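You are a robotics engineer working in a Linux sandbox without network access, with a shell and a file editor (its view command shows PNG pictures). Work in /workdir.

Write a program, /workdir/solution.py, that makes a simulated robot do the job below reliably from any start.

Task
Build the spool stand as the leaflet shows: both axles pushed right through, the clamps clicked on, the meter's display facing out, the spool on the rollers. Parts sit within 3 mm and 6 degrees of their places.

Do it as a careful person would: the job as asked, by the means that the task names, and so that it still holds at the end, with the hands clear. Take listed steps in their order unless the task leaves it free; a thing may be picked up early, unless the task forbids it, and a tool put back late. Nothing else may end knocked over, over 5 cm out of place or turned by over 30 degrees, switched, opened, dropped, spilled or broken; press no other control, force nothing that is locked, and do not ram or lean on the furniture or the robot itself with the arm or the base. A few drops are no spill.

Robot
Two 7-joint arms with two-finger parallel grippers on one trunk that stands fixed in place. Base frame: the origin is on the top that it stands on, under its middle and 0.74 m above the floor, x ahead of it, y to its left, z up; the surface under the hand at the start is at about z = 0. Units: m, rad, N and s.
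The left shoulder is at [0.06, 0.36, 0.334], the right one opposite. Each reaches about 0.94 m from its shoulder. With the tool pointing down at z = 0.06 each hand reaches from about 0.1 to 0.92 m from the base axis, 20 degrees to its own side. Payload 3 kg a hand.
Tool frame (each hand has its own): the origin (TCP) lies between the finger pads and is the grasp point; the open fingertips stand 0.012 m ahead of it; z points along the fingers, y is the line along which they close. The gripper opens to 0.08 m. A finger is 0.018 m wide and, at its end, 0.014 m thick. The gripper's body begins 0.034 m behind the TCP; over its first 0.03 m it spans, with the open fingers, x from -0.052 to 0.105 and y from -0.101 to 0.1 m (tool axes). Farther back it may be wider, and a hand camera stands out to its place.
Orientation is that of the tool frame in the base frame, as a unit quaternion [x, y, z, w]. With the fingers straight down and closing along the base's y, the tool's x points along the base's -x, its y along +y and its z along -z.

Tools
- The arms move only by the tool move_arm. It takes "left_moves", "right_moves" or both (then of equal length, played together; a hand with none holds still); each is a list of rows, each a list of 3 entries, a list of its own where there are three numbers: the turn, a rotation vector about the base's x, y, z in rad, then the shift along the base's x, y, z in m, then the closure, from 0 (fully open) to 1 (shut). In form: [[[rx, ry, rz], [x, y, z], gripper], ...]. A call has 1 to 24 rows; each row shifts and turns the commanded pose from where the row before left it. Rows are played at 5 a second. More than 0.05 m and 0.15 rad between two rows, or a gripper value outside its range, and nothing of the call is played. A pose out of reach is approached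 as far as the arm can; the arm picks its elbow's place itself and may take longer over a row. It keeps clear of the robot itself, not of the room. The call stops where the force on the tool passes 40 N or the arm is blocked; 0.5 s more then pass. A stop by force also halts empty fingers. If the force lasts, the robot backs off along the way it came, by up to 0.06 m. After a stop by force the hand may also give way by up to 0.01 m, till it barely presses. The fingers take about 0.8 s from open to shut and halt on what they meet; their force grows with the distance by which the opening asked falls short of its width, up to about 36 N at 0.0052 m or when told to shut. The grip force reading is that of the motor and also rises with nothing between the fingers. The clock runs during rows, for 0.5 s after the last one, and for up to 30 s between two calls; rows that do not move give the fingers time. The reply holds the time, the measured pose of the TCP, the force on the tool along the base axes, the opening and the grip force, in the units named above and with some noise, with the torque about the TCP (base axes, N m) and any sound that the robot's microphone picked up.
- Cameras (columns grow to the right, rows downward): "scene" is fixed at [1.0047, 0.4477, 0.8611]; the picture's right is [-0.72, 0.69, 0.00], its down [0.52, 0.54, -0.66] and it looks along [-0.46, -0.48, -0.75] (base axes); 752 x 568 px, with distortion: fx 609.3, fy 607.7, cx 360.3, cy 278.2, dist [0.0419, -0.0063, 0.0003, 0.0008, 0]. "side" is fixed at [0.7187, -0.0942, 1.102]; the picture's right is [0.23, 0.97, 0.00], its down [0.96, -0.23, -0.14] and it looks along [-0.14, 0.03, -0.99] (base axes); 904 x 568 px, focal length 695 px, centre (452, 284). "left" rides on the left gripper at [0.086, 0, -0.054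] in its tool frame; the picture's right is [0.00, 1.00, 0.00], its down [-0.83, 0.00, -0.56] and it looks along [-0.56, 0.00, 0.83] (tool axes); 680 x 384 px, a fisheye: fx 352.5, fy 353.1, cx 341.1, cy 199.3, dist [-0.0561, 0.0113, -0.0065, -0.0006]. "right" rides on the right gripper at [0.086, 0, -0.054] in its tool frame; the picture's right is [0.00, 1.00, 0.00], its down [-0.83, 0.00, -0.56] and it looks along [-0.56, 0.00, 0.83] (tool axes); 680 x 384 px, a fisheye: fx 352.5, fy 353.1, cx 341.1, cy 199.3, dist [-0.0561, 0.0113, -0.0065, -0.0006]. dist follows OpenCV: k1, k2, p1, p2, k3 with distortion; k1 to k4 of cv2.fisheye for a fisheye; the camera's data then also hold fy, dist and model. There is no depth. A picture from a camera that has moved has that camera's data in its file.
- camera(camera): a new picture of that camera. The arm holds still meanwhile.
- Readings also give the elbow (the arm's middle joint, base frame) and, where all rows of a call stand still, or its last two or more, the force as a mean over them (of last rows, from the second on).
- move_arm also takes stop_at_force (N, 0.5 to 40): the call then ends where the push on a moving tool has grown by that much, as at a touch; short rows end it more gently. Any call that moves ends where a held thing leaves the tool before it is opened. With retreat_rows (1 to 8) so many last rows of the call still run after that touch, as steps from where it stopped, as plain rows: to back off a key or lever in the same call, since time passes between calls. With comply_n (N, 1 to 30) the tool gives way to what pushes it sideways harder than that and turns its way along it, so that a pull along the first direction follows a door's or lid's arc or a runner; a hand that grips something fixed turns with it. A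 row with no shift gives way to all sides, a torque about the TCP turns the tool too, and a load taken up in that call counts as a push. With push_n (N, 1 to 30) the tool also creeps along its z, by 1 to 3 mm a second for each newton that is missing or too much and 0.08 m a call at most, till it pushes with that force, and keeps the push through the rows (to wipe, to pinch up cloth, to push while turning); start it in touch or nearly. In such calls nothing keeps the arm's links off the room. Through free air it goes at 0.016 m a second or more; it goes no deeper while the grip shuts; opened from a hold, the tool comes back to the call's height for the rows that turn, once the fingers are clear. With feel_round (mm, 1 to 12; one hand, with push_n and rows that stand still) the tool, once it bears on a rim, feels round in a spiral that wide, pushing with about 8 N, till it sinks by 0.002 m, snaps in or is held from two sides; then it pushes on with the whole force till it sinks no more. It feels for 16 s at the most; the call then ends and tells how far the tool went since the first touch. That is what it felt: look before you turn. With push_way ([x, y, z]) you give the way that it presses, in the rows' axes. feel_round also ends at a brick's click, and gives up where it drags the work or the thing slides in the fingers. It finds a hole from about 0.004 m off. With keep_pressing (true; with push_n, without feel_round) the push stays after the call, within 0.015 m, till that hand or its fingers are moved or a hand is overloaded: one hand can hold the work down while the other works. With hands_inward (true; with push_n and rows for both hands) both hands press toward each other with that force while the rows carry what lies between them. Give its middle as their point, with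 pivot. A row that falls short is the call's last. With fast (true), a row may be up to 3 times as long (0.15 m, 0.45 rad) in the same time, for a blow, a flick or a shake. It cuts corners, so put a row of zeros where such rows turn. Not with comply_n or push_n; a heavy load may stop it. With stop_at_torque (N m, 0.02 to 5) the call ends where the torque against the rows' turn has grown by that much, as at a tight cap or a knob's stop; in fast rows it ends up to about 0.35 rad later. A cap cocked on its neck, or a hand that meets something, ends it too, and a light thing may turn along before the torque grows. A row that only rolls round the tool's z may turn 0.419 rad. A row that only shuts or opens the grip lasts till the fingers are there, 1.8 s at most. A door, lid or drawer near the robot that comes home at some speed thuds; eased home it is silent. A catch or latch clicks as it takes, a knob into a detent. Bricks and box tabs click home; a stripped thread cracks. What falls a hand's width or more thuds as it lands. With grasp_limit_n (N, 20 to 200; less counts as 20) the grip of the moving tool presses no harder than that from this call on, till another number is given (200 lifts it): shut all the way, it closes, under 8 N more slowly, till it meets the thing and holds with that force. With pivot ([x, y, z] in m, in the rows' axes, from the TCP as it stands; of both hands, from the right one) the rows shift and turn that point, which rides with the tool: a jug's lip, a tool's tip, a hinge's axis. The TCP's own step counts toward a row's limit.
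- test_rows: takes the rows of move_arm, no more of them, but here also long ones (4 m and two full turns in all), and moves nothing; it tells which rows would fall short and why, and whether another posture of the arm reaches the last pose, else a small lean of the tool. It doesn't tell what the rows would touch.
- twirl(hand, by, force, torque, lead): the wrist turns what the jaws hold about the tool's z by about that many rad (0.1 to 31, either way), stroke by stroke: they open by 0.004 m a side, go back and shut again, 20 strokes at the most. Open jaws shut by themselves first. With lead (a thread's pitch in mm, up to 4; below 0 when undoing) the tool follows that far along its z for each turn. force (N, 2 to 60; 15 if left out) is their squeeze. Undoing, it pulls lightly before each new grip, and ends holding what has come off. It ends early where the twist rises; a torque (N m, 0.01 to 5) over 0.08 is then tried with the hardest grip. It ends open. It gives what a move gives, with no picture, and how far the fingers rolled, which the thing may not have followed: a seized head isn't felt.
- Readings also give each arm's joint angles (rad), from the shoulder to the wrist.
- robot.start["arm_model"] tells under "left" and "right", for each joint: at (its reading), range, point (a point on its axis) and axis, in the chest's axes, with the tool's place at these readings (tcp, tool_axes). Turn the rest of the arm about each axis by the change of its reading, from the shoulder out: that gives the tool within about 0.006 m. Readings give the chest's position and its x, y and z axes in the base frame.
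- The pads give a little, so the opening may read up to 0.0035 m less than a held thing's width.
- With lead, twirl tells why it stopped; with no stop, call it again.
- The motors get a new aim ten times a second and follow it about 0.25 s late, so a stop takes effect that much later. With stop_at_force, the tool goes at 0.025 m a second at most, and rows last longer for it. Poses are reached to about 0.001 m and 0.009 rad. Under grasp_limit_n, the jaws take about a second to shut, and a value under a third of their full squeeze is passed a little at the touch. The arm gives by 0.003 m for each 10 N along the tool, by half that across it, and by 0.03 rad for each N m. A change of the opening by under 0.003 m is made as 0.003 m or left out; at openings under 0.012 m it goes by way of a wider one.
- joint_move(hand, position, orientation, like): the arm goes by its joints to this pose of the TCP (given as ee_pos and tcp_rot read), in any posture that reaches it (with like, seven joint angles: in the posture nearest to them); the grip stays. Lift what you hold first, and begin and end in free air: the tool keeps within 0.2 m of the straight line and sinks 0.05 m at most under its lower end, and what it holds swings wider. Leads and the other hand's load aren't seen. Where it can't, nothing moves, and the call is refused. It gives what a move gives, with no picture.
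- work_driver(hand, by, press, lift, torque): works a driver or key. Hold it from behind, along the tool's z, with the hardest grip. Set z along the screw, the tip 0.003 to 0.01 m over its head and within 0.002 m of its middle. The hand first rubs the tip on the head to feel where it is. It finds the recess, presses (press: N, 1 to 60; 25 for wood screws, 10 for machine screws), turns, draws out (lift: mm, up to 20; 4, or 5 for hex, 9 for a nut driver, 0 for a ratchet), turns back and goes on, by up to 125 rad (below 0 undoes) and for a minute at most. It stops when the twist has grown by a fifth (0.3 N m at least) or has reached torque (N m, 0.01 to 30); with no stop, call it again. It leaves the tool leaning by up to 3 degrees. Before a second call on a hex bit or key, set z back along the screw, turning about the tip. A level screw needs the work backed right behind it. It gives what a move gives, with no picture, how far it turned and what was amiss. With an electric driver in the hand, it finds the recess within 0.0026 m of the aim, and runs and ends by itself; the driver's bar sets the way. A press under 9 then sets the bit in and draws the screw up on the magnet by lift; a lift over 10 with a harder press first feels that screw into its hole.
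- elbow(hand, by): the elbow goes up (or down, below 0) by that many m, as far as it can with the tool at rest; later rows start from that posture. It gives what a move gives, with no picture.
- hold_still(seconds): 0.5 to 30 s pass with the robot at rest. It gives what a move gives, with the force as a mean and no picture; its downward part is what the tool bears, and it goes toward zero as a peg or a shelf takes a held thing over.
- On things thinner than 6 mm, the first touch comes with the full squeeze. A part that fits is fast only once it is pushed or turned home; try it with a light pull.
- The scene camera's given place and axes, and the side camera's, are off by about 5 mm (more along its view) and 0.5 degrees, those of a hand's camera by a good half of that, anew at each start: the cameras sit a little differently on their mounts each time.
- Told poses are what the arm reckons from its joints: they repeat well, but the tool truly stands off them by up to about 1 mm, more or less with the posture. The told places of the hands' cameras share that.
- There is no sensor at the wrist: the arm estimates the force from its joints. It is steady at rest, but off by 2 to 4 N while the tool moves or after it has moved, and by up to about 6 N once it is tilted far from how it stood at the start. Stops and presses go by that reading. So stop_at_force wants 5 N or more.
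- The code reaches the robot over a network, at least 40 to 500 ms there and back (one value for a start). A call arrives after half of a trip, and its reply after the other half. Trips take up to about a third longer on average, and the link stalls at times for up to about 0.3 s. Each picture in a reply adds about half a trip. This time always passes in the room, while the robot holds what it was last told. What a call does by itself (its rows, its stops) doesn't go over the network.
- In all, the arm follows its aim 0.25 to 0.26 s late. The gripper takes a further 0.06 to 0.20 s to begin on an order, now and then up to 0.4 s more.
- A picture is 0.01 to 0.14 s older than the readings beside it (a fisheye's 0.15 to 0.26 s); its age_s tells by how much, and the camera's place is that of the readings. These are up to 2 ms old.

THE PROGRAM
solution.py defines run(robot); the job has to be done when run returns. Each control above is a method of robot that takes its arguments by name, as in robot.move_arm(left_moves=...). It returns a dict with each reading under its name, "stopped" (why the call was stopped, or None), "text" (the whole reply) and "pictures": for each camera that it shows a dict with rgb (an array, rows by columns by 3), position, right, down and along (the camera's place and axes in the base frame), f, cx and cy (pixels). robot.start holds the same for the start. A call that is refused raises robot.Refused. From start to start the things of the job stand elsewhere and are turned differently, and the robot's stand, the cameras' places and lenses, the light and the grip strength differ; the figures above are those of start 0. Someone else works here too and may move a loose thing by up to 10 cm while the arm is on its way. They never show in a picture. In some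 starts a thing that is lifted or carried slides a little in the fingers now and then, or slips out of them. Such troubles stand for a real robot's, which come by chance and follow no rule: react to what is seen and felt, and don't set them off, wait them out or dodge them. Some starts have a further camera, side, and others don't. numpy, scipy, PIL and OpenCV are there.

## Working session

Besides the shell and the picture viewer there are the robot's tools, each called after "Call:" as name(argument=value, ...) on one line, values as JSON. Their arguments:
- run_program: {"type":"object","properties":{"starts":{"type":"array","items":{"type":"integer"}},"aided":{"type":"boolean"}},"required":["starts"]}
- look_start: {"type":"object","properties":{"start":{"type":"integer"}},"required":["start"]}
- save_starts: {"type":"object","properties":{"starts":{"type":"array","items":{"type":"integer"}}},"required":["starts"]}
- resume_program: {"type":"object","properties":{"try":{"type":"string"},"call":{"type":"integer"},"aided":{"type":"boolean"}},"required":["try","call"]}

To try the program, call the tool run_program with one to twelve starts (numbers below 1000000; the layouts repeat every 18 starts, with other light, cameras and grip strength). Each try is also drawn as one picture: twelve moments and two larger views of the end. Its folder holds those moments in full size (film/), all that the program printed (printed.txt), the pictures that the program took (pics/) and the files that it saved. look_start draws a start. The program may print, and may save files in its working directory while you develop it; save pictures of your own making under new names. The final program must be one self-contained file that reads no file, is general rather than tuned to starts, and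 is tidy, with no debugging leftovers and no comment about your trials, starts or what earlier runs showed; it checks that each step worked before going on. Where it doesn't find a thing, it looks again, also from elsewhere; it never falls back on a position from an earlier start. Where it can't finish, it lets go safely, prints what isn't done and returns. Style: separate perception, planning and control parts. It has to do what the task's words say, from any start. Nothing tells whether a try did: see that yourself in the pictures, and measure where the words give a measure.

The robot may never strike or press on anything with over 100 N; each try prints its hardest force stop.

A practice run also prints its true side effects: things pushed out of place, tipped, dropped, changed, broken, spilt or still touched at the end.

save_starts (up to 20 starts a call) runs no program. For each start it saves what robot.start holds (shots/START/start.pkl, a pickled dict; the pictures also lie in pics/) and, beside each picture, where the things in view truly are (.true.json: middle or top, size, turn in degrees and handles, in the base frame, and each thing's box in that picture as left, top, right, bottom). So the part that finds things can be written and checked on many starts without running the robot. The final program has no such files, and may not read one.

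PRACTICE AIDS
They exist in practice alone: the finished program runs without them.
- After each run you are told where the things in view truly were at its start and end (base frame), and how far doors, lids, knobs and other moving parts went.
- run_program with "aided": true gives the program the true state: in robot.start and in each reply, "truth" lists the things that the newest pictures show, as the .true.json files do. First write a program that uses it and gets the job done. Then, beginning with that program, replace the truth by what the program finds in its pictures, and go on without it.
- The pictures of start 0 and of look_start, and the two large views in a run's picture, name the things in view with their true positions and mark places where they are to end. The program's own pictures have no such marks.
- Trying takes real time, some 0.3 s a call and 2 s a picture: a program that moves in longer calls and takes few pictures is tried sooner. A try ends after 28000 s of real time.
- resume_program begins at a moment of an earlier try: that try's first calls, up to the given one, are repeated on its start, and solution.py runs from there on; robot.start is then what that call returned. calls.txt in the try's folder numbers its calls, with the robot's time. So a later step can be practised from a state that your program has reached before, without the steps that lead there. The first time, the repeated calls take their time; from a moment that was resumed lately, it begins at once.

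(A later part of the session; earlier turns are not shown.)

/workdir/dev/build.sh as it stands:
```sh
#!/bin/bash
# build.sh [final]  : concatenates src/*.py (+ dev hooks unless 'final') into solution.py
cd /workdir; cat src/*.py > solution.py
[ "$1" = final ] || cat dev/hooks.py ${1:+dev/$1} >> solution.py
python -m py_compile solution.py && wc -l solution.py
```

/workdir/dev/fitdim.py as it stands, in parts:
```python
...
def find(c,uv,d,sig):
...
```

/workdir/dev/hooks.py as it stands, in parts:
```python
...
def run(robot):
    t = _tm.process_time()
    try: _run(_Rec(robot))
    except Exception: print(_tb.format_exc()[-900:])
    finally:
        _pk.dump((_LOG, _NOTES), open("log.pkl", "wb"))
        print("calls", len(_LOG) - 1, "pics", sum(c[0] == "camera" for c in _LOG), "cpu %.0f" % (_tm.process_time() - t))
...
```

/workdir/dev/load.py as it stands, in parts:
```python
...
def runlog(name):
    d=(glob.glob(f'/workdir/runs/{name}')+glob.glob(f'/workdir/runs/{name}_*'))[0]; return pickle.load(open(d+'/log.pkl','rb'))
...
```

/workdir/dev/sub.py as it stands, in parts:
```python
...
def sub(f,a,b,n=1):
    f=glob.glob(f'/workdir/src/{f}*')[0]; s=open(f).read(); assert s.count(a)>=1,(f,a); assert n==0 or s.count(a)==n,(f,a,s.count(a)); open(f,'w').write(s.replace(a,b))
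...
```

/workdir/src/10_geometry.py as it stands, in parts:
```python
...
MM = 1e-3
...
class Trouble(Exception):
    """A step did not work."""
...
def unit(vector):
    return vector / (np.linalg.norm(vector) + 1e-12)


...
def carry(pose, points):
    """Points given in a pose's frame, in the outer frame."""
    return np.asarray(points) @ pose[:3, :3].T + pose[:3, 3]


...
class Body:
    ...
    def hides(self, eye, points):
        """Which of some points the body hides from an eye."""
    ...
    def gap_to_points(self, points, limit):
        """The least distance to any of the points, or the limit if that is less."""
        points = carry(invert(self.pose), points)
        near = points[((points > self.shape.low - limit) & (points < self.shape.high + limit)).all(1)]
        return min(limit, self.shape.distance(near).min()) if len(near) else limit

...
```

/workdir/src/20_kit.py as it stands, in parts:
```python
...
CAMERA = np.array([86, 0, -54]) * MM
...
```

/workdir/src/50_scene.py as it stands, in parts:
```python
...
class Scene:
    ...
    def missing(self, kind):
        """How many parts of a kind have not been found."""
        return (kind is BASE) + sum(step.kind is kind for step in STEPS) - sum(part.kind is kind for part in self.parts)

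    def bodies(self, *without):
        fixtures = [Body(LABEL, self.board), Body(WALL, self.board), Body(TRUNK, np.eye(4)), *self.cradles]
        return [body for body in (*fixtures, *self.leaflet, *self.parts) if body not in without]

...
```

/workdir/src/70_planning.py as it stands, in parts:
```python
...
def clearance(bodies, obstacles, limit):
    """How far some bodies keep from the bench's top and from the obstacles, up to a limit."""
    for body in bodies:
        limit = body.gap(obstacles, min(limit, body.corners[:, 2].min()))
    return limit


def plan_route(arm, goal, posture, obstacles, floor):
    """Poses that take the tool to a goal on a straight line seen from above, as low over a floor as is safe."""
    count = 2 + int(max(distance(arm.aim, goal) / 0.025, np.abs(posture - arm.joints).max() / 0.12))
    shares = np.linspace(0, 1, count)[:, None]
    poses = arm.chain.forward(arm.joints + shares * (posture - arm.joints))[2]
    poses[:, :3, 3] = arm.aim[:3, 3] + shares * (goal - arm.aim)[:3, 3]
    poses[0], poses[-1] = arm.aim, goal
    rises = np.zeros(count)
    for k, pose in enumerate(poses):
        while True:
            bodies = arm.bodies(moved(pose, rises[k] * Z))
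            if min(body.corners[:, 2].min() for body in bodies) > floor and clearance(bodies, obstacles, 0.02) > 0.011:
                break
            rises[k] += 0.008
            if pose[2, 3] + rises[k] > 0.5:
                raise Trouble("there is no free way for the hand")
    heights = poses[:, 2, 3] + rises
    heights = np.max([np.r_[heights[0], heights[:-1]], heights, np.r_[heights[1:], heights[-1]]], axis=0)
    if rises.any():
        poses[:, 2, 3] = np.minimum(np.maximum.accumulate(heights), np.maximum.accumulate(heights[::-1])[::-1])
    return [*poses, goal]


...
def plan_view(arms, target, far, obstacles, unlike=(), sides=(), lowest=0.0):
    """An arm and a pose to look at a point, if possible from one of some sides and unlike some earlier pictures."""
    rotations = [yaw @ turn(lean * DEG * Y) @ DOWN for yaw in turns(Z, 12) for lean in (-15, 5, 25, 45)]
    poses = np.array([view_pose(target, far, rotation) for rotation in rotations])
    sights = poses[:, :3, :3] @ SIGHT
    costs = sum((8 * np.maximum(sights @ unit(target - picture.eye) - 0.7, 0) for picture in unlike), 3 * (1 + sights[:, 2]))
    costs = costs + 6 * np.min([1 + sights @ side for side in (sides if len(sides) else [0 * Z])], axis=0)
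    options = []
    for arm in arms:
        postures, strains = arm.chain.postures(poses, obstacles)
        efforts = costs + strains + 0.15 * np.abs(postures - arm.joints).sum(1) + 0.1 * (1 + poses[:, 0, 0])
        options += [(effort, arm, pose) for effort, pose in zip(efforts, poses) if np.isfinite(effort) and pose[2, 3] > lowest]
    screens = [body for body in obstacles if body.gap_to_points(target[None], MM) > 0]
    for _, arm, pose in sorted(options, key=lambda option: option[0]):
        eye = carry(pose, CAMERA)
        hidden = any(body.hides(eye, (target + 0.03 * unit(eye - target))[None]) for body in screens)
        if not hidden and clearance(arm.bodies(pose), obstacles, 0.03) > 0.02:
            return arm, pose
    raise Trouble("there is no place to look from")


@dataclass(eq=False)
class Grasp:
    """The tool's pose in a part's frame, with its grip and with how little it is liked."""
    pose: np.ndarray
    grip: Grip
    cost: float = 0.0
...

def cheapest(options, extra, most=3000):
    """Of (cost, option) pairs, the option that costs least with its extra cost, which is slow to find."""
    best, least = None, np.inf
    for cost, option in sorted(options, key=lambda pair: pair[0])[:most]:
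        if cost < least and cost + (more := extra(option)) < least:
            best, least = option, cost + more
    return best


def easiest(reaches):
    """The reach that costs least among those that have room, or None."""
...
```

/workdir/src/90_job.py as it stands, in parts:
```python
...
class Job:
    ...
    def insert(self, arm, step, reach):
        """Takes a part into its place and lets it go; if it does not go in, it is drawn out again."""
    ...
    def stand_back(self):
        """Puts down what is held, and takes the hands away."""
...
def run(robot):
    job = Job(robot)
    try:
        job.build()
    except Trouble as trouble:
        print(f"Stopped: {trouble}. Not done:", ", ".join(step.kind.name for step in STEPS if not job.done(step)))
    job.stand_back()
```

```bash
cd /workdir && export OMP_NUM_THREADS=1 && cat runs/025_start10/printed.txt | tail -22; python dev/notes.py 025_start10 spool trouble | cut -c1-200 | tail -30; cat dev/calls.py; wc -l runs/025_start10/calls.txt
```

```text
meter: the meter slipped out of the hand
meter: the meter did not go in
spool: the spool slipped out of the hand
le "solution.py", line 1687, in hunt
    if scene.search(kind, self.look_round(part.middle * (1, 1, 0), 0.3)):
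       ~~~~~~~~~~~~^^^^^^^^^^^^^^^^^^^^^^^^^^^^^^^^^^^^^^^^^^^^^^^^^^^^^
  File "solution.py", line 956, in search
    poses = self.candidates(kind, pictures, self.missing(kind)) if self.missing(kind) else []
            ~~~~~~~~~~~~~~~^^^^^^^^^^^^^^^^^^^^^^^^^^^^^^^^^^^^
  File "solution.py", line 926, in candidates
    for place in likely_places(kind, views, self.board, 2 * count + 4):
                 ~~~~~~~~~~~~~^^^^^^^^^^^^^^^^^^^^^^^^^^^^^^^^^^^^^^^^
  File "solution.py", line 760, in likely_places
    likeness = cv2.morphologyEx(likeness, cv2.MORPH_TOPHAT, too_big) * covers(BENCH, board, grid)
               ~~~~~~~~~~~~~~~~~~~~~~~~~~~~~~~~~~~~~~~~~~~~~~~~~~~~~~^~~~~~~~~~~~~~~~~~~~~~~~~~~~
ValueError: operands could not be broadcast together with shapes (4,1) (475,248) 

calls 409 pics 92 cpu 82
338 trouble   0 the meter slipped out of the hand 
389 trouble   0 the meter did not go in 
401 confirm spool  0.92 (0.92 True) err [-0.9 -0.7 -0. ]
401 misfit spool  0 (-43.44 341.52 0.35) 
403 confirm spool  0.93 (0.82 True) err [ 0.9  0.1 -0.2]
409 trouble   0 the spool slipped out of the hand 
"""calls.py RUN lo:hi : prints the calls"""
import sys; sys.path.insert(0,'/workdir/dev')
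from load import *
log,notes=runlog(sys.argv[1]); lo,hi=map(int,sys.argv[2].split(':'))
for i in range(lo,min(hi+1,len(log))):
    m,k,r=log[i]
    if m!='move_arm': print(i,m,k); continue
    s='left' if 'left_moves' in k else 'right'; rows=k[s+'_moves']
    print(i,s[0],len(rows),'d',np.round(sum(np.array(x[1]) for x in rows)*1000,1),'r',np.round(sum(np.array(x[0]) for x in rows)/DEG,1),'g%.0f'%(80*(1-rows[-1][2])),k.get('stop_at_force',''),'->',np.round(np.array(r[s+'_ee_pos'])*1000,1),'F',r[s+'_force'],'w%.1f'%(r[s+'_grip_width']*1000),(r['stopped'] or '')[:40], 'HEARD '+r['text'].split('heard:')[1][:30] if 'heard:' in r['text'] else '')
409 runs/025_start10/calls.txt
```

```bash
cd /workdir && export OMP_NUM_THREADS=1 && python dev/notes.py 025_start1 -p 406,414,418,426 && cat dev/load.py
```

```text
"""exec all src files into a namespace: from load import *"""
import glob, pickle, sys, time, json
sys.path.insert(0,'/workdir/dev')
for _f in sorted(glob.glob('/workdir/src/*.py')): exec(compile(open(_f).read(),_f,'exec'),globals())
from PIL import Image, ImageDraw
np.set_printoptions(precision=2,suppress=True,linewidth=200)
def start(n): return pickle.load(open(f'/workdir/shots/{n}/start.pkl','rb'))
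STARTS=[*range(20),21,24,34,1000,5003,77777]
def sheet(ims,cols,path='/tmp/s.png',labels=None):
    h=max(i.shape[0] for i in ims); w=max(i.shape[1] for i in ims); rows=(len(ims)+cols-1)//cols
    o=Image.new('RGB',(w*cols,h*rows)); d=ImageDraw.Draw(o)
    for k,i in enumerate(ims):
        o.paste(Image.fromarray(np.ascontiguousarray(i.astype(np.uint8))),((k%cols)*w,(k//cols)*h))
        d.text(((k%cols)*w+3,(k//cols)*h+3),str(labels[k]) if labels else str(k),fill=(255,0,255))
    o.save(path)
def overlay(pic,bodies,others=(),centre=None,w=680,h=384,z=1.0,gam=0.75):
    u0=pic.size/2 if centre is None else (pic.project(np.array(centre)) if len(centre)==3 else np.array(centre))
    M=np.array([[z,0,w/2-u0[0]*z],[0,z,h/2-u0[1]*z]])
    im=cv2.warpAffine(pic.rgb,M,(w,h),flags=cv2.INTER_CUBIC); im=(255*(np.clip(im,0,255)/255)**gam).astype(np.uint8)
    for b in bodies:
        px,_,_=visible_edges(pic,b,[o for o in (*others,*bodies) if o is not b],np.eye(4),5000)
        for q in (px-u0)*z+[w/2,h/2]:
            if z>1.5: cv2.circle(im,(int(round(q[0])),int(round(q[1]))),1,(255,0,0),-1)
            elif 0<=q[0]<w-1 and 0<=q[1]<h-1: im[int(round(q[1])),int(round(q[0]))]=(255,0,0)
    return im
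def tool_pose(r,side): return make_pose(r[side+'_ee_pos'],Rotation.from_quat(r[side+'_tcp_rot']).as_matrix())
def six(p): return np.r_[p[:3,3]*1000,Rotation.from_matrix(p[:3,:3]).as_rotvec(degrees=True)]
KIND={'cheek':CHEEK,'bearing':BEARING,'roller':ROLLER,'axle':AXLE,'cartridge':CARTRIDGE,'meter':METER,'guide':GUIDE,'spool':SPOOL,'clamp':CLAMP,'base':BASE}
def truth_things(n):
    T={}
    for f in glob.glob(f'/workdir/shots/{n}/pics/*.true.json'):
        for t in json.load(open(f))['things']: T[(t['name'],tuple(t['centre']))]=t
    return list(T.values())
def unpack(r):
    r=dict(r); r['pictures']={k:dict(v,rgb=cv2.imdecode(v['rgb'],-1)) for k,v in r['pictures'].items()}; return r
@lru_cache(maxsize=2)
def runlog(name):
    d=(glob.glob(f'/workdir/runs/{name}')+glob.glob(f'/workdir/runs/{name}_*'))[0]; return pickle.load(open(d+'/log.pkl','rb'))
class Replay:
    """plays a recorded run back, call by call"""
    class Refused(Exception): pass
    def __init__(s,name): s.log,s.notes=runlog(name); s.start=unpack(s.log[0][2]); s.i=0
    def __getattr__(s,n):
        def f(**k):
            s.i+=1
            if s.i>=len(s.log): raise EOFError('end of log')
            if s.log[s.i][0]!=n: raise EOFError(f'call {s.i}: {n} vs {s.log[s.i][0]}')
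            return unpack(s.log[s.i][2])
        return f
def log_truth(log,upto=None):
    T={}
    for c in log[:upto]:
        t=c[2].get('truth') or []
        if isinstance(t,dict): t=[x for v in t.values() for x in (v['things'] if isinstance(v,dict) else v)]
        for x in t: T[(x['name'],tuple(np.round(x.get('centre',x.get('top')),3)))]=x
    return list(T.values())
NAMES={'side cheek':'cheek','red bearing':'bearing','flanged roller':'roller','knobbed axle':'axle','desiccant cartridge':'cartridge','humidity meter':'meter','filament guide':'guide','sample spool':'spool','bearing clamp':'clamp'}
def kind_of(t):
    for k in ('cheek','bearing','roller','axle','cartridge','meter','guide','spool','clamp'):
        if NAMES.get(t['name'])==k: return k
    return 'base' if 'base' in t['name'] else None
def compare(scene,T,verbose=False):
    out=[]; used=set()
    for t in T:
        k=kind_of(t)
        if not k: continue
        c=np.array(t.get('centre',t.get('top')))
        ps=[p for p in scene.parts if p.kind.name==k]
        if not ps: out.append(f'MISSING {k}'); continue
        p=min(ps,key=lambda p:np.linalg.norm(p.middle-c)); e=(p.middle-c)*1000
        if np.linalg.norm(e)>12: out.append(f'MISSING {k}@{c}'); continue
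        used.add(p)
        if verbose or np.linalg.norm(e)>3: out.append(f'{k} {np.round(e,1)}')
    for p in scene.parts:
        if p not in used and p.kind is not BASE: out.append(f'EXTRA {p.kind.name}@{np.round(p.middle,3)}')
    return out
def survey_pics(name):
    R=Replay(name); job=Job(R)
    shots={a:[(R.start['pictures'][a.side],a.pose)] for a in job.arms}; last={}
    for m,k,r in R.log[1:]:
        if m=='move_arm': last=r
        elif k.get('camera') in('left','right'):
            a=job.arms[k['camera']=='right']; shots[a].append((unpack(r)['pictures'][a.side],tool_pose(last,a.side)))
            if sum(map(len,shots.values()))==10: break
    pics=[]
    for a in job.arms:
        a.mount=find_mount(shots[a]); pics+=[Picture(d,a.mount,[Body(fingers_shape(80),t)]) for d,t in shots[a][1:]]
    return R,job,pics,shots
PALETTE=np.uint8([(150,110,80),(240,220,170),(90,50,20),(0,0,0),(210,210,210),(80,80,80),(40,80,220),(150,50,200),(230,20,20),(255,140,0),(30,200,60),(255,240,0),(150,255,200)])
def job_at(run,i,robot=None):
    """the Job as it stood at the last state note at or before call i"""
    global find_board
    R=Replay(run); n=[n for n in R.notes if n[1]=='state' and n[0]<=i][-1]; st=n[5]
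    keep,find_board=find_board,lambda p:st['board']; job=Job(R); find_board=keep; R.i=n[0]; s=job.scene
    s.board=st['board']; s.leaflet=[Body(LEAFLET,p) for p in st['leaflet']]; job.busy=job.arms[st['busy']]
    s.parts=[Part(KIND[k].shape,p,KIND[k],None if sp is None else STEPS[sp],h,d) for k,p,sp,h,d in st['parts']]
    for a,(r,aim,op,m,ld,g) in zip(job.arms,st['arms']):
        a.reply,a.aim,a.opening,a.mount=r,aim,op,m
        if ld is not None: a.load=s.parts[ld]; a.grasp=Grasp(g[0],a.load.kind.grips[g[1]])
    return job,STEPS[n[4]]
```

View /tmp/s.png

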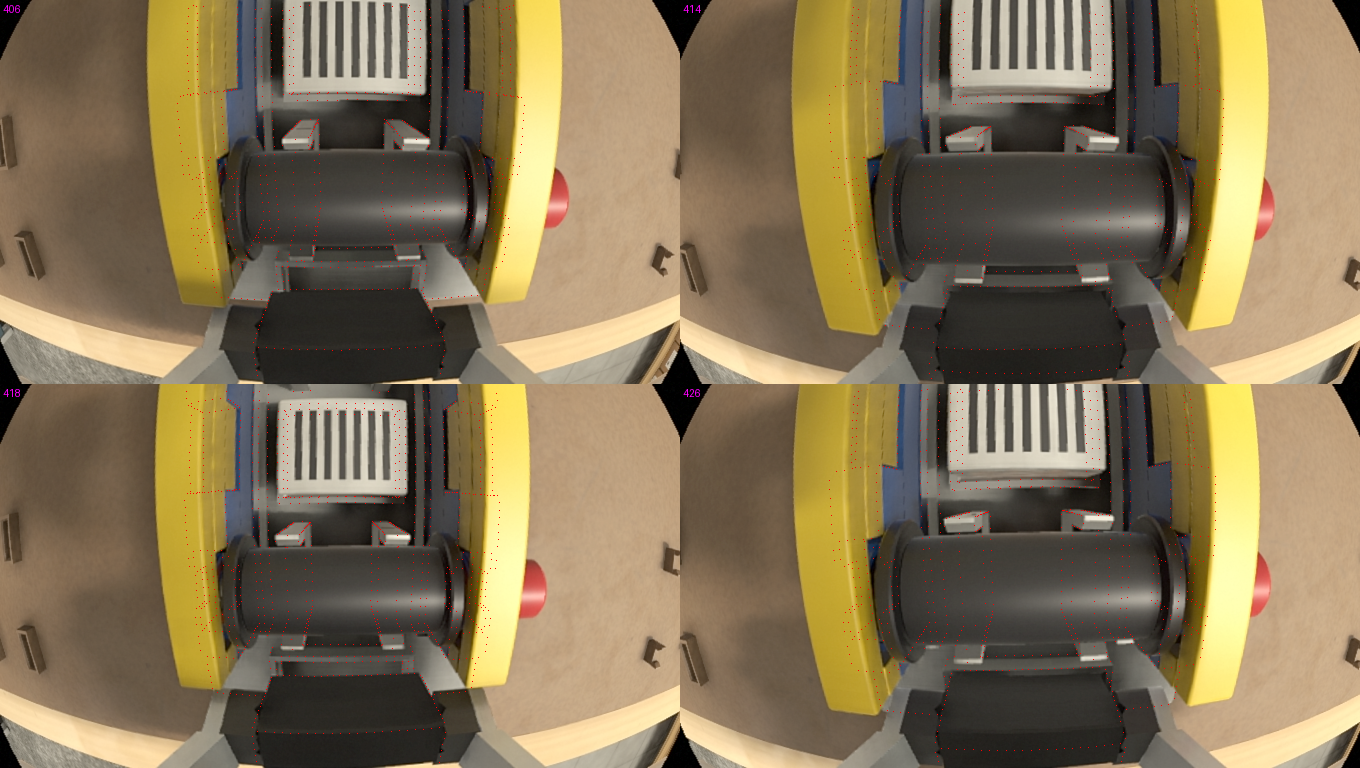

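```bash
cd /workdir && export OMP_NUM_THREADS=1 && python dev/calls.py 025_start10 399:409; python dev/calls.py 025_start1 436:458; ls runs/025_start10 runs/025_start10/film
```

```text
399 l 2 d [0 0 0] r [0. 0. 0.] g66  -> [411.2 437.5 287.6] F [0.0, -0.5, 0.4] w65.6  
400 elbow {'hand': 'left', 'by': 0.3}
401 camera {'camera': 'left'}
402 l 18 d [  22.6 -119.3 -116.8] r [26.9 25.5 85.8] g70  -> [433.5 317.4 171. ] F [1.8, 0.7, 0.1] w69.4  
403 camera {'camera': 'left'}
404 l 3 d [ -2.1   0.9 -14.7] r [ 0.  -0.   0.3] g70  -> [431.5 318.8 156.8] F [1.8, 0.4, -0.7] w69.4  
405 l 2 d [ 0.  1. -0.] r [0. 0. 0.] g70  -> [431.5 319.5 156.8] F [1.8, 0.5, -0.5] w69.4  
406 l 9 d [ -7.7   0.  -28.7] r [0. 0. 0.] g70 8 -> [423.9 319.4 127.9] F [1.0, 0.2, -1.7] w69.4  
407 l 2 d [0 0 0] r [0. 0. 0.] g0  -> [423.9 319.5 128. ] F [1.9, 0.9, -1.4] w44.0  
408 l 3 d [ 0.  0. 20.] r [0. 0. 0.] g0  -> [423.1 319.4 146.3] F [2.1, -0.5, -4.1] w43.7  
409 l 18 d [  77.1 -330.8   47.4] r [ -0.  -14.7  -0.3] g0  -> [500.9 -11.1 196.1] F [-2.3, -1.3, 0.0] w13.2 stopped in row 17 (left hand): the held  
436 camera {'camera': 'left'}
437 l 3 d [ -1.6   2.2 -15. ] r [-0.   0.   0.4] g70  -> [427.2 320.5 156.3] F [-0.7, -0.2, 0.9] w69.6  
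438 l 2 d [ 3.1 -0.5 -0.8] r [0. 0. 0.] g70  -> [431.4 320.2 155.6] F [-1.7, -0.1, 0.3] w69.6  
439 l 9 d [ -7.4   0.  -27.8] r [0. 0. 0.] g70 8 -> [424.1 320.1 127.9] F [-0.6, -1.3, 1.0] w69.6  
440 l 2 d [0 0 0] r [0. 0. 0.] g0  -> [424.2 320.1 128. ] F [-0.7, -1.2, 1.1] w43.7  
441 l 3 d [ 0.  0. 20.] r [0. 0. 0.] g0  -> [423.9 319.6 148. ] F [-0.7, 0.4, -6.7] w43.7  
442 l 18 d [  73.5 -329.5   47.1] r [ -0.  -15.1  -0.2] g0  -> [498.2  -9.3 195.2] F [-0.3, -0.8, -2.0] w43.7  
443 elbow {'hand': 'left', 'by': 0.3}
444 camera {'camera': 'left'}
445 l 3 d [ 1.  -0.2 -7. ] r [0.5 0.1 1. ] g0  -> [499.5  -9.2 188.5] F [0.1, -0.2, -3.6] w43.7  
446 l 2 d [ 1.7 -0.9  0. ] r [0. 0. 0.] g0  -> [500.5 -10.4 188.2] F [0.0, -0.1, -4.2] w43.7  
447 l 2 d [0.9 0.1 0. ] r [0. 0. 0.] g0  -> [502.  -10.4 188.1] F [-0.6, 0.1, -4.2] w43.7  
448 l 2 d [-0.3  0.1 -0. ] r [0. 0. 0.] g0  -> [502.1 -10.4 188.2] F [-0.7, 0.1, -4.2] w43.7  
449 l 2 d [-0.4  0.1 -0. ] r [0. 0. 0.] g0  -> [501.2  -9.5 188.2] F [-0.3, 0.2, -3.9] w43.7  
450 l 2 d [ 0.3 -0.6  0. ] r [0. 0. 0.] g0  -> [502.  -10.2 188. ] F [-0.6, 1.0, -4.5] w43.7  
451 l 9 d [  0.   -0.  -14.1] r [0. 0. 0.] g0 8.0 -> [501.7 -10.1 174.1] F [-0.7, 0.2, -2.4] w43.7  
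452 camera {'camera': 'left'}
453 l 2 d [0 0 0] r [0. 0. 0.] g70  -> [501.8 -10.1 174.1] F [-0.5, -0.4, 0.3] w70.0  
454 l 6 d [ 0.  -0.4 45. ] r [0. 0. 0.] g70  -> [501.8 -10.6 218.7] F [-0.4, -0.9, -1.8] w70.0  
455 camera {'camera': 'left'}
456 l 18 d [-23.8 432.1 110.8] r [-0.5 -0.  -0.8] g70  -> [477.4 421.6 330.9] F [-1.2, -1.4, 0.2] w70.0  
457 r 5 d [0. 0. 0.] r [-0.  0.  0.] g30  -> [ 478.9 -399.5  329.8] F [2.7, -1.0, -1.2] w30.1  
458 elbow {'hand': 'right', 'by': 0.3}
runs/025_start10:
calls.txt
film
film.png
log.pkl
pics
printed.txt
solution.py

runs/025_start10/film:
00_0s.png
01_24s.png
02_68s.png
03_109s.png
04_139s.png
05_178s.png
06_227s.png
07_282s.png
08_352s.png
09_492s.png
10_607s.png
11_751s.png
```

```bash
cd /workdir && export OMP_NUM_THREADS=1 && cat > dev/slips.py <<'EOF'
"""slips.py RUN.. : each carry of a run, with the slips"""
import sys; sys.path.insert(0,'/workdir/dev')
from load import *
import os
for run in sys.argv[1:]:
    run=os.path.basename(run)
    try: log,notes=runlog(run)
    except Exception as e: continue
    out=[]; grip={}; n=0
    for i,(m,k,r) in enumerate(log):
        if m!='move_arm': continue
        s='left' if 'left_moves' in k else 'right'; rows=k[s+'_moves']; shut=rows[-1][2]>0.99
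        if shut and s not in grip: grip[s]=(r['time'],np.array(r[s+'_ee_pos']),r[s+'_grip_width']*1000); n+=1
        elif not shut: grip.pop(s,None)
        if 'left the tool' in (r['stopped'] or '') and s in grip:
            t,p,w=grip.pop(s); q=np.array(r[s+'_ee_pos'])
            out.append('  %d carry#%d w%.0f after %.1fs moved %s at %s rows %d %s'%(i,n,w,r['time']-t,np.round((q-p)*1000),np.round(q*1000),len(rows),r['stopped'][11:17]))
    print(run,'carries',n,'calls',len(log)); print('\n'.join(out)) if out else None
EOF
python dev/slips.py runs/01[6-9]* runs/02*
```

```text
016_start0 carries 0 calls 42
017_start0 carries 1 calls 59
018_start0 carries 1 calls 44
019_start0 carries 10 calls 235
020_start0 carries 1 calls 29
020_start4 carries 9 calls 217
021_start0 carries 2 calls 207
  27 carry#1 w36 after 3.5s moved [-48.  84.  61.] at [523. -52.  95.] rows 10 row 6 
021_start4 carries 21 calls 424
  363 carry#15 w12 after 2.7s moved [-3. 80. 43.] at [418. -55. 122.] rows 10 row 5 
022_start0 carries 15 calls 341
  52 carry#2 w12 after 2.6s moved [ 0. -1. 20.] at [ 590. -344.   65.] rows 19 row 1 
  154 carry#8 w7 after 3.2s moved [-20.  68.  33.] at [ 500. -197.   65.] rows 12 row 4 
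022_start3 carries 13 calls 292
  90 carry#4 w7 after 1.1s moved [ 0. -0. 20.] at [ 518. -206.   51.] rows 2 row 2 
023_start0 carries 14 calls 325
  90 carry#4 w7 after 1.9s moved [-0.  0. 21.] at [ 518. -206.   53.] rows 3 row 3 
023_start3 carries 15 calls 393
024_start0 carries 16 calls 371
024_start3 carries 21 calls 416
  48 carry#2 w11 after 1.3s moved [-0. -0. 20.] at [ 589. -343.   65.] rows 3 row 3 
  274 carry#13 w16 after 1.2s moved [-1.  0. 20.] at [593. 272.  44.] rows 3 row 3 
  387 carry#19 w31 after 7.2s moved [ -99. -273.  181.] at [520. 191. 194.] rows 24 row 24
025_start1 carries 17 calls 459
025_start10 carries 19 calls 410
  338 carry#15 w47 after 11.8s moved [ -62. -327.  202.] at [501. 135. 216.] rows 23 row 23
  409 carry#19 w44 after 5.0s moved [  77. -331.   68.] at [501. -11. 196.] rows 18 row 17
```

View /workdir/runs/025_start10/film/11_751s.png

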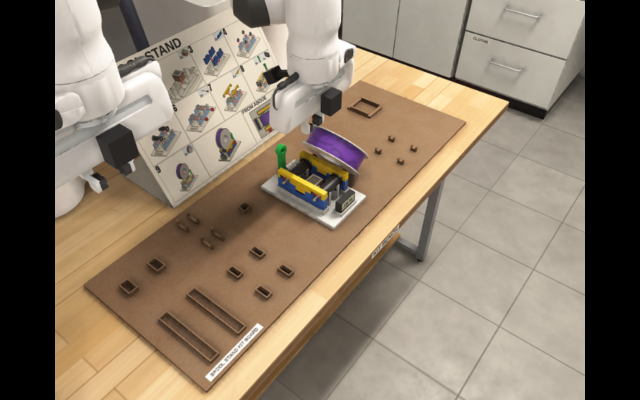

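```bash
cd /workdir && export OMP_NUM_THREADS=1 && cat dev/sub.py && python - <<'EOF'
import sys; sys.path.insert(0,'dev')
from sub import *
sub('70','''    screens = [body for body in obstacles if body.gap_to_points(target[None], MM) > 0]
    for _, arm, pose in sorted(options, key=lambda option: option[0]):
        eye = carry(pose, CAMERA)
        hidden = any(body.hides(eye, (target + 0.03 * unit(eye - target))[None]) for body in screens)
        if not hidden and clearance(arm.bodies(pose), obstacles, 0.03) > 0.02:
            return arm, pose
    raise Trouble("there is no place to look from")
''','''    screens = [body for body in obstacles if body.gap_to_points(target[None], MM) > 0]

    def blocked(view):
        arm, pose = view
        eye = carry(pose, CAMERA)
        if clearance(arm.bodies(pose), obstacles, 0.03) < 0.02:
            return np.inf
        return 8 * any(body.hides(eye, (target + 0.03 * unit(eye - target))[None]) for body in screens)

    view = cheapest(options, blocked)
    if not view:
        raise Trouble("there is no place to look from")
    return view
''')
sub('70','options += [(effort, arm, pose) for effort','options += [(effort, (arm, pose)) for effort')
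sub('70','''def cheapest(options, extra, most=3000):
    """Of (cost, option) pairs, the option that costs least with its extra cost, which is slow to find."""
    best, least = None, np.inf
    for cost, option in sorted(options, key=lambda pair: pair[0])[:most]:
        if cost < least and cost + (more := extra(option)) < least:
            best, least = option, cost + more
    return best


''','')
sub('70','''def plan_route(''','''def cheapest(options, extra, most=3000):
    """Of (cost, option) pairs, the option that costs least with its extra cost, which is slow to find."""
    best, least = None, np.inf
    for cost, option in sorted(options, key=lambda pair: pair[0])[:most]:
        if cost < least and cost + (more := extra(option)) < least:
            best, least = option, cost + more
    return best


def plan_route(''')
sub('50','if self.missing(kind) else []','if self.missing(kind) and pictures else []')
sub('90','''    job.stand_back()''','''    finally:
        job.stand_back()''')
EOF
dev/build.sh
```

```text
import glob
def sub(f,a,b,n=1):
    f=glob.glob(f'/workdir/src/{f}*')[0]; s=open(f).read(); assert s.count(a)>=1,(f,a); assert n==0 or s.count(a)==n,(f,a,s.count(a)); open(f,'w').write(s.replace(a,b))
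def between(f,a,b,new):
    """replaces from the start of a up to (not including) b; b=None: to the end"""
    f=glob.glob(f'/workdir/src/{f}*')[0]; s=open(f).read(); i=s.index(a); j=len(s) if b is None else s.index(b,i+1); open(f,'w').write(s[:i]+new+s[j:])
2001 solution.py
```

Call:
run_program(starts=[24,27,29,34,20,23], aided=true)

```text
start 24: the program ran to its end; ended at 1100 s after 570 calls; force stops 0; side effects: none; picture: runs/026_start24/film.png
truly, at the start (base frame, m): side cheek middle [0.624, -0.448, 0.027], turned 5.0 degrees; side cheek middle [0.55, -0.343, 0.027], turned 90.0 degrees; red bearing middle [0.589, -0.265, 0.019], turned 0.0 degrees; red bearing middle [0.589, -0.205, 0.019], turned 0.0 degrees; red bearing middle [0.519, -0.265, 0.019], turned 0.0 degrees; red bearing middle [0.519, -0.205, 0.019], turned 0.0 degrees; flanged roller middle [0.429, -0.235, 0.026], turned 0.0 degrees; knobbed axle middle [0.594, 0.222, 0.021], turned 0.0 degrees; flanged roller middle [0.359, -0.235, 0.026], turned 0.0 degrees; knobbed axle middle [0.534, 0.222, 0.021], turned 0.0 degrees; desiccant cartridge middle [0.57, -0.135, 0.022], turned 90.0 degrees; humidity meter middle [0.5, 0.46, 0.016], turned -58.0 degrees; filament guide middle [0.42, -0.135, 0.048], turned 90.0 degrees; sample spool middle [0.41, 0.32, 0.08], turned -3.0 degrees; bearing clamp middle [0.395, -0.405, 0.022], turned 90.0 degrees; bearing clamp middle [0.395, -0.343, 0.022], turned 90.0 degrees
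truly, at the end (base frame, m): side cheek middle [0.499, -0.046, 0.037], turned 90.0 degrees; side cheek middle [0.499, 0.026, 0.037], turned 90.0 degrees; red bearing middle [0.539, -0.046, 0.052], turned 0.0 degrees; red bearing middle [0.54, 0.026, 0.052], turned -1.0 degrees; red bearing middle [0.46, -0.046, 0.052], turned 180.0 degrees; red bearing middle [0.46, 0.026, 0.052], turned 0.0 degrees; flanged roller middle [0.46, -0.01, 0.051], turned 0.0 degrees; knobbed axle middle [0.539, -0.006, 0.051], turned -1.0 degrees; flanged roller middle [0.539, -0.01, 0.051], turned 179.0 degrees; knobbed axle middle [0.46, -0.006, 0.051], turned -1.0 degrees; desiccant cartridge middle [0.499, -0.01, 0.032], turned 90.0 degrees; humidity meter middle [0.56, 0.349, 0.024], turned -150.0 degrees; filament guide middle [0.414, -0.01, 0.058], turned 90.0 degrees; sample spool middle [0.41, 0.32, 0.08], turned 0.0 degrees; bearing clamp middle [0.499, -0.046, 0.058], turned 90.0 degrees; bearing clamp middle [0.499, 0.026, 0.058], turned 90.0 degrees
roller: the right hand missed the roller
roller: the roller slipped out of the hand
roller: the roller did not go in
roller: the roller did not go in
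roller: the roller does not sit in its place
meter: the meter slipped out of the hand
Stopped: the meter could not be put in. Not done: meter, spool
calls 570 pics 108 cpu 121

start 27: the program ran to its end; ended at 895 s after 444 calls; force stops 0; side effects: none; picture: runs/026_start27/film.png
truly, at the start (base frame, m): side cheek middle [0.55, -0.405, 0.027], turned 90.0 degrees; side cheek middle [0.623, -0.258, 0.027], turned -3.0 degrees; red bearing middle [0.589, -0.265, 0.019], turned 0.0 degrees; red bearing middle [0.589, -0.205, 0.019], turned 0.0 degrees; red bearing middle [0.519, -0.265, 0.019], turned 0.0 degrees; red bearing middle [0.519, -0.205, 0.019], turned 0.0 degrees; flanged roller middle [0.429, -0.235, 0.026], turned 0.0 degrees; knobbed axle middle [0.594, 0.222, 0.021], turned 0.0 degrees; flanged roller middle [0.359, -0.235, 0.026], turned 0.0 degrees; knobbed axle middle [0.534, 0.222, 0.021], turned 0.0 degrees; desiccant cartridge middle [0.57, -0.135, 0.022], turned 90.0 degrees; humidity meter middle [0.602, 0.425, 0.024], turned 68.0 degrees; filament guide middle [0.42, -0.135, 0.048], turned 90.0 degrees; sample spool middle [0.41, 0.32, 0.08], turned -134.0 degrees; bearing clamp middle [0.395, -0.405, 0.022], turned 90.0 degrees; bearing clamp middle [0.395, -0.343, 0.022], turned 90.0 degrees
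truly, at the end (base frame, m): side cheek middle [0.5, -0.046, 0.036], turned 90.0 degrees; side cheek middle [0.5, 0.026, 0.036], turned 90.0 degrees; red bearing middle [0.54, -0.047, 0.052], turned 0.0 degrees; red bearing middle [0.54, 0.026, 0.052], turned 0.0 degrees; red bearing middle [0.459, -0.047, 0.052], turned 0.0 degrees; red bearing middle [0.459, 0.026, 0.052], turned -180.0 degrees; flanged roller middle [0.459, -0.01, 0.051], turned 0.0 degrees; knobbed axle middle [0.54, -0.006, 0.051], turned 180.0 degrees; flanged roller middle [0.541, -0.01, 0.051], turned 0.0 degrees; knobbed axle middle [0.459, -0.006, 0.051], turned 0.0 degrees; desiccant cartridge middle [0.5, -0.01, 0.032], turned 90.0 degrees; humidity meter middle [0.583, -0.01, 0.034], turned 90.0 degrees; filament guide middle [0.415, -0.01, 0.058], turned 90.0 degrees; sample spool middle [0.5, -0.01, 0.122], turned 0.0 degrees; bearing clamp middle [0.5, -0.046, 0.058], turned 90.0 degrees; bearing clamp middle [0.5, 0.026, 0.058], turned 90.0 degrees
meter: the meter did not go in
meter: the meter did not go in
calls 444 pics 96 cpu 98

start 29: the program ran to its end; ended at 831 s after 391 calls; force stops 0; side effects: none; picture: runs/026_start29/film.png
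truly, at the start (base frame, m): side cheek middle [0.55, -0.505, 0.027], turned 90.0 degrees; side cheek middle [0.55, -0.443, 0.027], turned 90.0 degrees; red bearing middle [0.589, -0.365, 0.019], turned 0.0 degrees; red bearing middle [0.589, -0.305, 0.019], turned 0.0 degrees; red bearing middle [0.519, -0.365, 0.019], turned 0.0 degrees; red bearing middle [0.519, -0.305, 0.019], turned 0.0 degrees; flanged roller middle [0.429, -0.335, 0.026], turned 0.0 degrees; knobbed axle middle [0.594, 0.122, 0.021], turned 0.0 degrees; flanged roller middle [0.359, -0.335, 0.026], turned 0.0 degrees; knobbed axle middle [0.534, 0.122, 0.021], turned 0.0 degrees; desiccant cartridge middle [0.57, -0.235, 0.022], turned 90.0 degrees; humidity meter middle [0.633, 0.249, 0.024], turned -145.0 degrees; filament guide middle [0.42, -0.235, 0.048], turned 90.0 degrees; sample spool middle [0.41, 0.22, 0.08], turned -140.0 degrees; bearing clamp middle [0.395, -0.505, 0.022], turned 90.0 degrees; bearing clamp middle [0.395, -0.443, 0.022], turned 90.0 degrees
truly, at the end (base frame, m): side cheek middle [0.5, -0.146, 0.036], turned 90.0 degrees; side cheek middle [0.5, -0.074, 0.036], turned 90.0 degrees; red bearing middle [0.54, -0.146, 0.052], turned 0.0 degrees; red bearing middle [0.54, -0.074, 0.052], turned 0.0 degrees; red bearing middle [0.459, -0.146, 0.052], turned 0.0 degrees; red bearing middle [0.46, -0.074, 0.052], turned 0.0 degrees; flanged roller middle [0.459, -0.11, 0.051], turned -179.0 degrees; knobbed axle middle [0.54, -0.106, 0.051], turned 0.0 degrees; flanged roller middle [0.541, -0.11, 0.051], turned -180.0 degrees; knobbed axle middle [0.459, -0.106, 0.051], turned -1.0 degrees; desiccant cartridge middle [0.5, -0.11, 0.032], turned 90.0 degrees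; humidity meter middle [0.583, -0.11, 0.034], turned 90.0 degrees; filament guide middle [0.415, -0.11, 0.058], turned 90.0 degrees; sample spool middle [0.5, -0.109, 0.122], turned 0.0 degrees; bearing clamp middle [0.5, -0.146, 0.058], turned 90.0 degrees; bearing clamp middle [0.5, -0.074, 0.058], turned 90.0 degrees
roller: the roller does not sit in its place
calls 391 pics 87 cpu 80

start 34: the program ran to its end; ended at 884 s after 454 calls; force stops 1, the hardest at 40 N; side effects: none; picture: runs/026_start34/film.png
truly, at the start (base frame, m): side cheek middle [0.816, -0.215, 0.027], turned -145.0 degrees; side cheek middle [0.702, -0.207, 0.027], turned 135.0 degrees; red bearing middle [0.675, -0.124, 0.019], turned 45.0 degrees; red bearing middle [0.632, -0.082, 0.019], turned 45.0 degrees; red bearing middle [0.625, -0.174, 0.019], turned 45.0 degrees; red bearing middle [0.583, -0.131, 0.019], turned 45.0 degrees; flanged roller middle [0.54, -0.216, 0.026], turned 45.0 degrees; knobbed axle middle [0.334, 0.224, 0.021], turned 45.0 degrees; flanged roller middle [0.491, -0.266, 0.026], turned 45.0 degrees; knobbed axle middle [0.292, 0.181, 0.021], turned 45.0 degrees; desiccant cartridge middle [0.569, -0.046, 0.022], turned 135.0 degrees; humidity meter middle [0.298, 0.359, 0.007], turned 139.0 degrees; filament guide middle [0.463, -0.152, 0.048], turned 135.0 degrees; sample spool middle [0.134, 0.163, 0.08], turned -89.0 degrees; bearing clamp middle [0.637, -0.36, 0.022], turned 135.0 degrees; bearing clamp middle [0.593, -0.317, 0.022], turned 135.0 degrees
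truly, at the end (base frame, m): side cheek middle [0.457, -0.032, 0.037], turned 135.0 degrees; side cheek middle [0.406, 0.019, 0.037], turned 135.0 degrees; red bearing middle [0.485, -0.004, 0.052], turned 44.0 degrees; red bearing middle [0.435, 0.047, 0.052], turned 44.0 degrees; red bearing middle [0.429, -0.061, 0.052], turned -135.0 degrees; red bearing middle [0.378, -0.009, 0.052], turned 45.0 degrees; flanged roller middle [0.403, -0.034, 0.051], turned 45.0 degrees; knobbed axle middle [0.457, 0.024, 0.051], turned 44.0 degrees; flanged roller middle [0.46, 0.022, 0.051], turned 44.0 degrees; knobbed axle middle [0.401, -0.032, 0.051], turned 45.0 degrees; desiccant cartridge middle [0.431, -0.007, 0.032], turned 135.0 degrees; humidity meter middle [0.464, -0.129, 0.023], turned 31.0 degrees; filament guide middle [0.371, -0.067, 0.058], turned 135.0 degrees; sample spool middle [0.134, 0.163, 0.08], turned -53.0 degrees; bearing clamp middle [0.457, -0.032, 0.058], turned 135.0 degrees; bearing clamp middle [0.406, 0.019, 0.058], turned 135.0 degrees
meter: the meter is not where it was
meter: the right arm was stopped: stopped in row 3 (right hand): the arm was blocked; the commanded pose is now the measured one
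meter: the right arm was stopped: stopped in row 2 (right hand): the arm was blocked; the commanded pose is now the measured one
meter: the right arm was stopped: stopped in row 2 (right hand): the arm was blocked (forearm on something outside); the commanded pose is now the measured one
meter: the right arm was stopped: stopped in row 2 (right hand): the arm was blocked; the commanded pose is now the measured one
meter: the right arm was stopped: stopped in row 2 (right hand): the arm was blocked; the commanded pose is now the measured one
meter: the right arm was stopped: stopped in row 3 (right hand): the force on the tool passed its limit at 40 N (the readings are from after the stop); the commanded pose is now the measured one
meter: the right arm can't reach there
Stopped: the meter could not be put in. Not done: meter, spool
calls 454 pics 92 cpu 136

start 20: the program ran to its end; ended at 771 s after 418 calls; force stops 0; side effects: none; picture: runs/026_start20/film.png
truly, at the start (base frame, m): side cheek middle [0.55, -0.405, 0.027], turned 90.0 degrees; side cheek middle [0.55, -0.343, 0.027], turned 90.0 degrees; red bearing middle [0.589, -0.265, 0.019], turned 0.0 degrees; red bearing middle [0.589, -0.205, 0.019], turned 0.0 degrees; red bearing middle [0.519, -0.265, 0.019], turned 0.0 degrees; red bearing middle [0.519, -0.205, 0.019], turned 0.0 degrees; flanged roller middle [0.429, -0.235, 0.026], turned 0.0 degrees; knobbed axle middle [0.594, 0.222, 0.021], turned 0.0 degrees; flanged roller middle [0.359, -0.235, 0.026], turned 0.0 degrees; knobbed axle middle [0.534, 0.222, 0.021], turned 0.0 degrees; desiccant cartridge middle [0.57, -0.135, 0.022], turned 90.0 degrees; humidity meter middle [0.602, 0.447, 0.021], turned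 -90.0 degrees; filament guide middle [0.42, -0.135, 0.048], turned 90.0 degrees; sample spool middle [0.41, 0.32, 0.08], turned -144.0 degrees; bearing clamp middle [0.395, -0.405, 0.022], turned 90.0 degrees; bearing clamp middle [0.395, -0.343, 0.022], turned 90.0 degrees
truly, at the end (base frame, m): side cheek middle [0.5, -0.046, 0.036], turned 90.0 degrees; side cheek middle [0.5, 0.026, 0.036], turned 90.0 degrees; red bearing middle [0.54, -0.046, 0.052], turned 0.0 degrees; red bearing middle [0.54, 0.026, 0.052], turned 179.0 degrees; red bearing middle [0.46, -0.046, 0.052], turned 0.0 degrees; red bearing middle [0.459, 0.026, 0.052], turned 0.0 degrees; flanged roller middle [0.459, -0.009, 0.051], turned -179.0 degrees; knobbed axle middle [0.54, -0.006, 0.051], turned -177.0 degrees; flanged roller middle [0.541, -0.009, 0.051], turned -180.0 degrees; knobbed axle middle [0.459, -0.006, 0.051], turned 0.0 degrees; desiccant cartridge middle [0.5, -0.01, 0.032], turned 90.0 degrees; humidity meter middle [0.583, -0.01, 0.034], turned 90.0 degrees; filament guide middle [0.415, -0.01, 0.058], turned 90.0 degrees; sample spool middle [0.5, -0.009, 0.122], turned 0.0 degrees; bearing clamp middle [0.5, -0.046, 0.058], turned 90.0 degrees; bearing clamp middle [0.5, 0.026, 0.058], turned 90.0 degrees
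calls 418 pics 90 cpu 91

start 23: the program ran to its end; ended at 774 s after 426 calls; force stops 0; side effects: none; picture: runs/026_start23/film.png
truly, at the start (base frame, m): side cheek middle [0.55, -0.455, 0.027], turned 90.0 degrees; side cheek middle [0.55, -0.393, 0.027], turned 90.0 degrees; red bearing middle [0.589, -0.315, 0.019], turned 0.0 degrees; red bearing middle [0.589, -0.255, 0.019], turned 0.0 degrees; red bearing middle [0.519, -0.315, 0.019], turned 0.0 degrees; red bearing middle [0.519, -0.255, 0.019], turned 0.0 degrees; flanged roller middle [0.429, -0.285, 0.026], turned 0.0 degrees; knobbed axle middle [0.594, 0.172, 0.021], turned 0.0 degrees; flanged roller middle [0.359, -0.285, 0.026], turned 0.0 degrees; knobbed axle middle [0.534, 0.172, 0.021], turned 0.0 degrees; desiccant cartridge middle [0.57, -0.185, 0.022], turned 90.0 degrees; humidity meter middle [0.618, 0.302, 0.024], turned 173.0 degrees; filament guide middle [0.42, -0.185, 0.048], turned 90.0 degrees; sample spool middle [0.41, 0.27, 0.08], turned -140.0 degrees; bearing clamp middle [0.395, -0.455, 0.022], turned 90.0 degrees; bearing clamp middle [0.395, -0.393, 0.022], turned 90.0 degrees
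truly, at the end (base frame, m): side cheek middle [0.501, -0.096, 0.036], turned 90.0 degrees; side cheek middle [0.5, -0.024, 0.036], turned 90.0 degrees; red bearing middle [0.541, -0.097, 0.052], turned 0.0 degrees; red bearing middle [0.541, -0.024, 0.052], turned 0.0 degrees; red bearing middle [0.46, -0.096, 0.052], turned 0.0 degrees; red bearing middle [0.46, -0.024, 0.052], turned 0.0 degrees; flanged roller middle [0.46, -0.06, 0.051], turned -180.0 degrees; knobbed axle middle [0.541, -0.056, 0.051], turned 0.0 degrees; flanged roller middle [0.541, -0.06, 0.051], turned 180.0 degrees; knobbed axle middle [0.46, -0.056, 0.051], turned 0.0 degrees; desiccant cartridge middle [0.5, -0.061, 0.032], turned 90.0 degrees; humidity meter middle [0.583, -0.06, 0.034], turned 90.0 degrees; filament guide middle [0.415, -0.06, 0.058], turned 90.0 degrees; sample spool middle [0.5, -0.059, 0.122], turned 0.0 degrees; bearing clamp middle [0.501, -0.096, 0.058], turned 90.0 degrees; bearing clamp middle [0.5, -0.024, 0.058], turned 90.0 degrees
axle: the axle did not go in
calls 426 pics 90 cpu 82
```

```bash
cd /workdir && export OMP_NUM_THREADS=1 && python dev/notes.py 026_start24 400:600 confirm display held trouble hand push seated | cut -c1-170 | tail -62; python dev/slips.py runs/026*
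```

```text
402 push clamp  -0.23 (None [-0.8 -1.2 -1. ] [ 0.6  0.2  0.2  0.4 -0.2 -0.2]) 
407 seated clamp  1.00 0.96 err [ 0.7 -0.4  0.7]
409 confirm clamp  0.89 (1.00 True) err [-0.3  1.4 -0.1]
412 confirm clamp  1.00 (1.00 True) err [ 0.7 -0.3  0.1]
418 held clamp  1 [499.3 -46.2  68.8   0.5  -0.   -0.3] err [ 0.8 -0.2 -1.1]
420 push clamp  -0.09 (None [-0.8 -0.7 -0.8] [ 0.3  0.3  0.1 -0.4  0.   0.2]) 
425 seated clamp  1.00 0.93 err [ 0.9 -0.3 -0.2]
430 confirm guide  0.99 (0.97 True) err [ 1.4 -1.8 -0.1]
433 confirm guide  0.98 (1.00 True) err [-0.9 -1.7 -0.1]
440 held guide  0 [414.9 -10.4  48.5  -0.2  -0.   -0.3] err [-0.7 -1.9 -0.9]
447 push guide  0.60 (None [-1.6 -3.4  2.7] [-0.7 -0.1 -0.6 -0.  -0.1  0.1]) 
448 held guide  0 [413.  -12.2  19.1  -0.1  -0.   -0.4] err [-0.8 -1.7 -0.9]
451 seated guide  0.95 0.99 err [-0.9 -1.7 -0.4]
455 confirm meter  0.99 (0.83 True) err [-0.3 -3.1 -0. ]
455 display meter  0.00 (0.00 0.00 0.00 0.00) err [-0.3 -3.1 -0. ]
458 confirm meter  0.85 (0.67 True) err [ 0.3 -0.5 -0.1]
458 display meter  0.55 (0.55 0.00 -0.51 0.00) err [ 0.3 -0.5 -0.1]
461 confirm meter  0.74 (0.92 True) err [-0.2 -0.6 -0.2]
467 trouble   0 the meter slipped out of the hand 
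473 confirm meter  1.00 (0.92 False) err [-3.9  0.7 -1.5]
473 display meter  0.12 (0.00 0.12 0.00 -0.11) err [-3.9  0.7 -1.5]
476 confirm meter  0.81 (0.30 True) err [-0.2 -0.5  0. ]
476 display meter  1.30 (1.30 0.00 -0.92 0.00) err [-0.2 -0.5  0. ]
478 confirm meter  0.81 (0.93 True) err [-0.2  0.6 -0.1]
490 confirm meter  0.84 (0.82 True) err [ 0.1 -1.8 -0. ]
490 display meter  1.34 (1.34 0.00 -0.68 0.00) err [ 0.1 -1.8 -0. ]
492 confirm meter  0.94 (0.91 True) err [-2.2 -2.  -0.2]
505 confirm meter  0.85 (0.89 True) err [-0.5 -1.8 -0. ]
505 display meter  1.37 (1.37 0.00 -0.88 0.00) err [-0.5 -1.8 -0. ]
507 confirm meter  0.85 (0.96 True) err [-3.  -2.  -0.2]
524 confirm meter  0.84 (0.84 True) err [-0.8 -1.3 -0. ]
524 display meter  1.27 (1.27 0.00 -0.76 0.00) err [-0.8 -1.3 -0. ]
526 confirm meter  0.88 (0.94 True) err [-3.  -1.3 -0.2]
539 confirm meter  0.89 (0.82 True) err [ 0.5 -2.8 -0. ]
539 display meter  1.36 (1.36 0.00 -0.29 0.00) err [ 0.5 -2.8 -0. ]
541 confirm meter  0.87 (0.92 True) err [-1.3 -1.  -0.1]
555 confirm meter  0.89 (0.82 True) err [-0.  -2.7 -0. ]
555 display meter  1.41 (1.41 0.00 -0.31 0.00) err [-0.  -2.7 -0. ]
557 confirm meter  0.84 (0.95 True) err [-3.2 -1.2 -0.2]
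026_start20 carries 17 calls 419
026_start23 carries 16 calls 427
026_start24 carries 26 calls 571
  241 carry#10 w23 after 2.8s moved [19. 23. 30.] at [ 377. -215.   60.] rows 24 row 4 
  467 carry#19 w48 after 4.5s moved [  20. -113.   90.] at [520. 347. 116.] rows 24 row 12
026_start27 carries 17 calls 445
026_start29 carries 16 calls 392
026_start34 carries 19 calls 455
  451 carry#18 w48 after 40.5s moved [-32.  44. -52.] at [ 561. -114.  110.] rows 24 row 12
```

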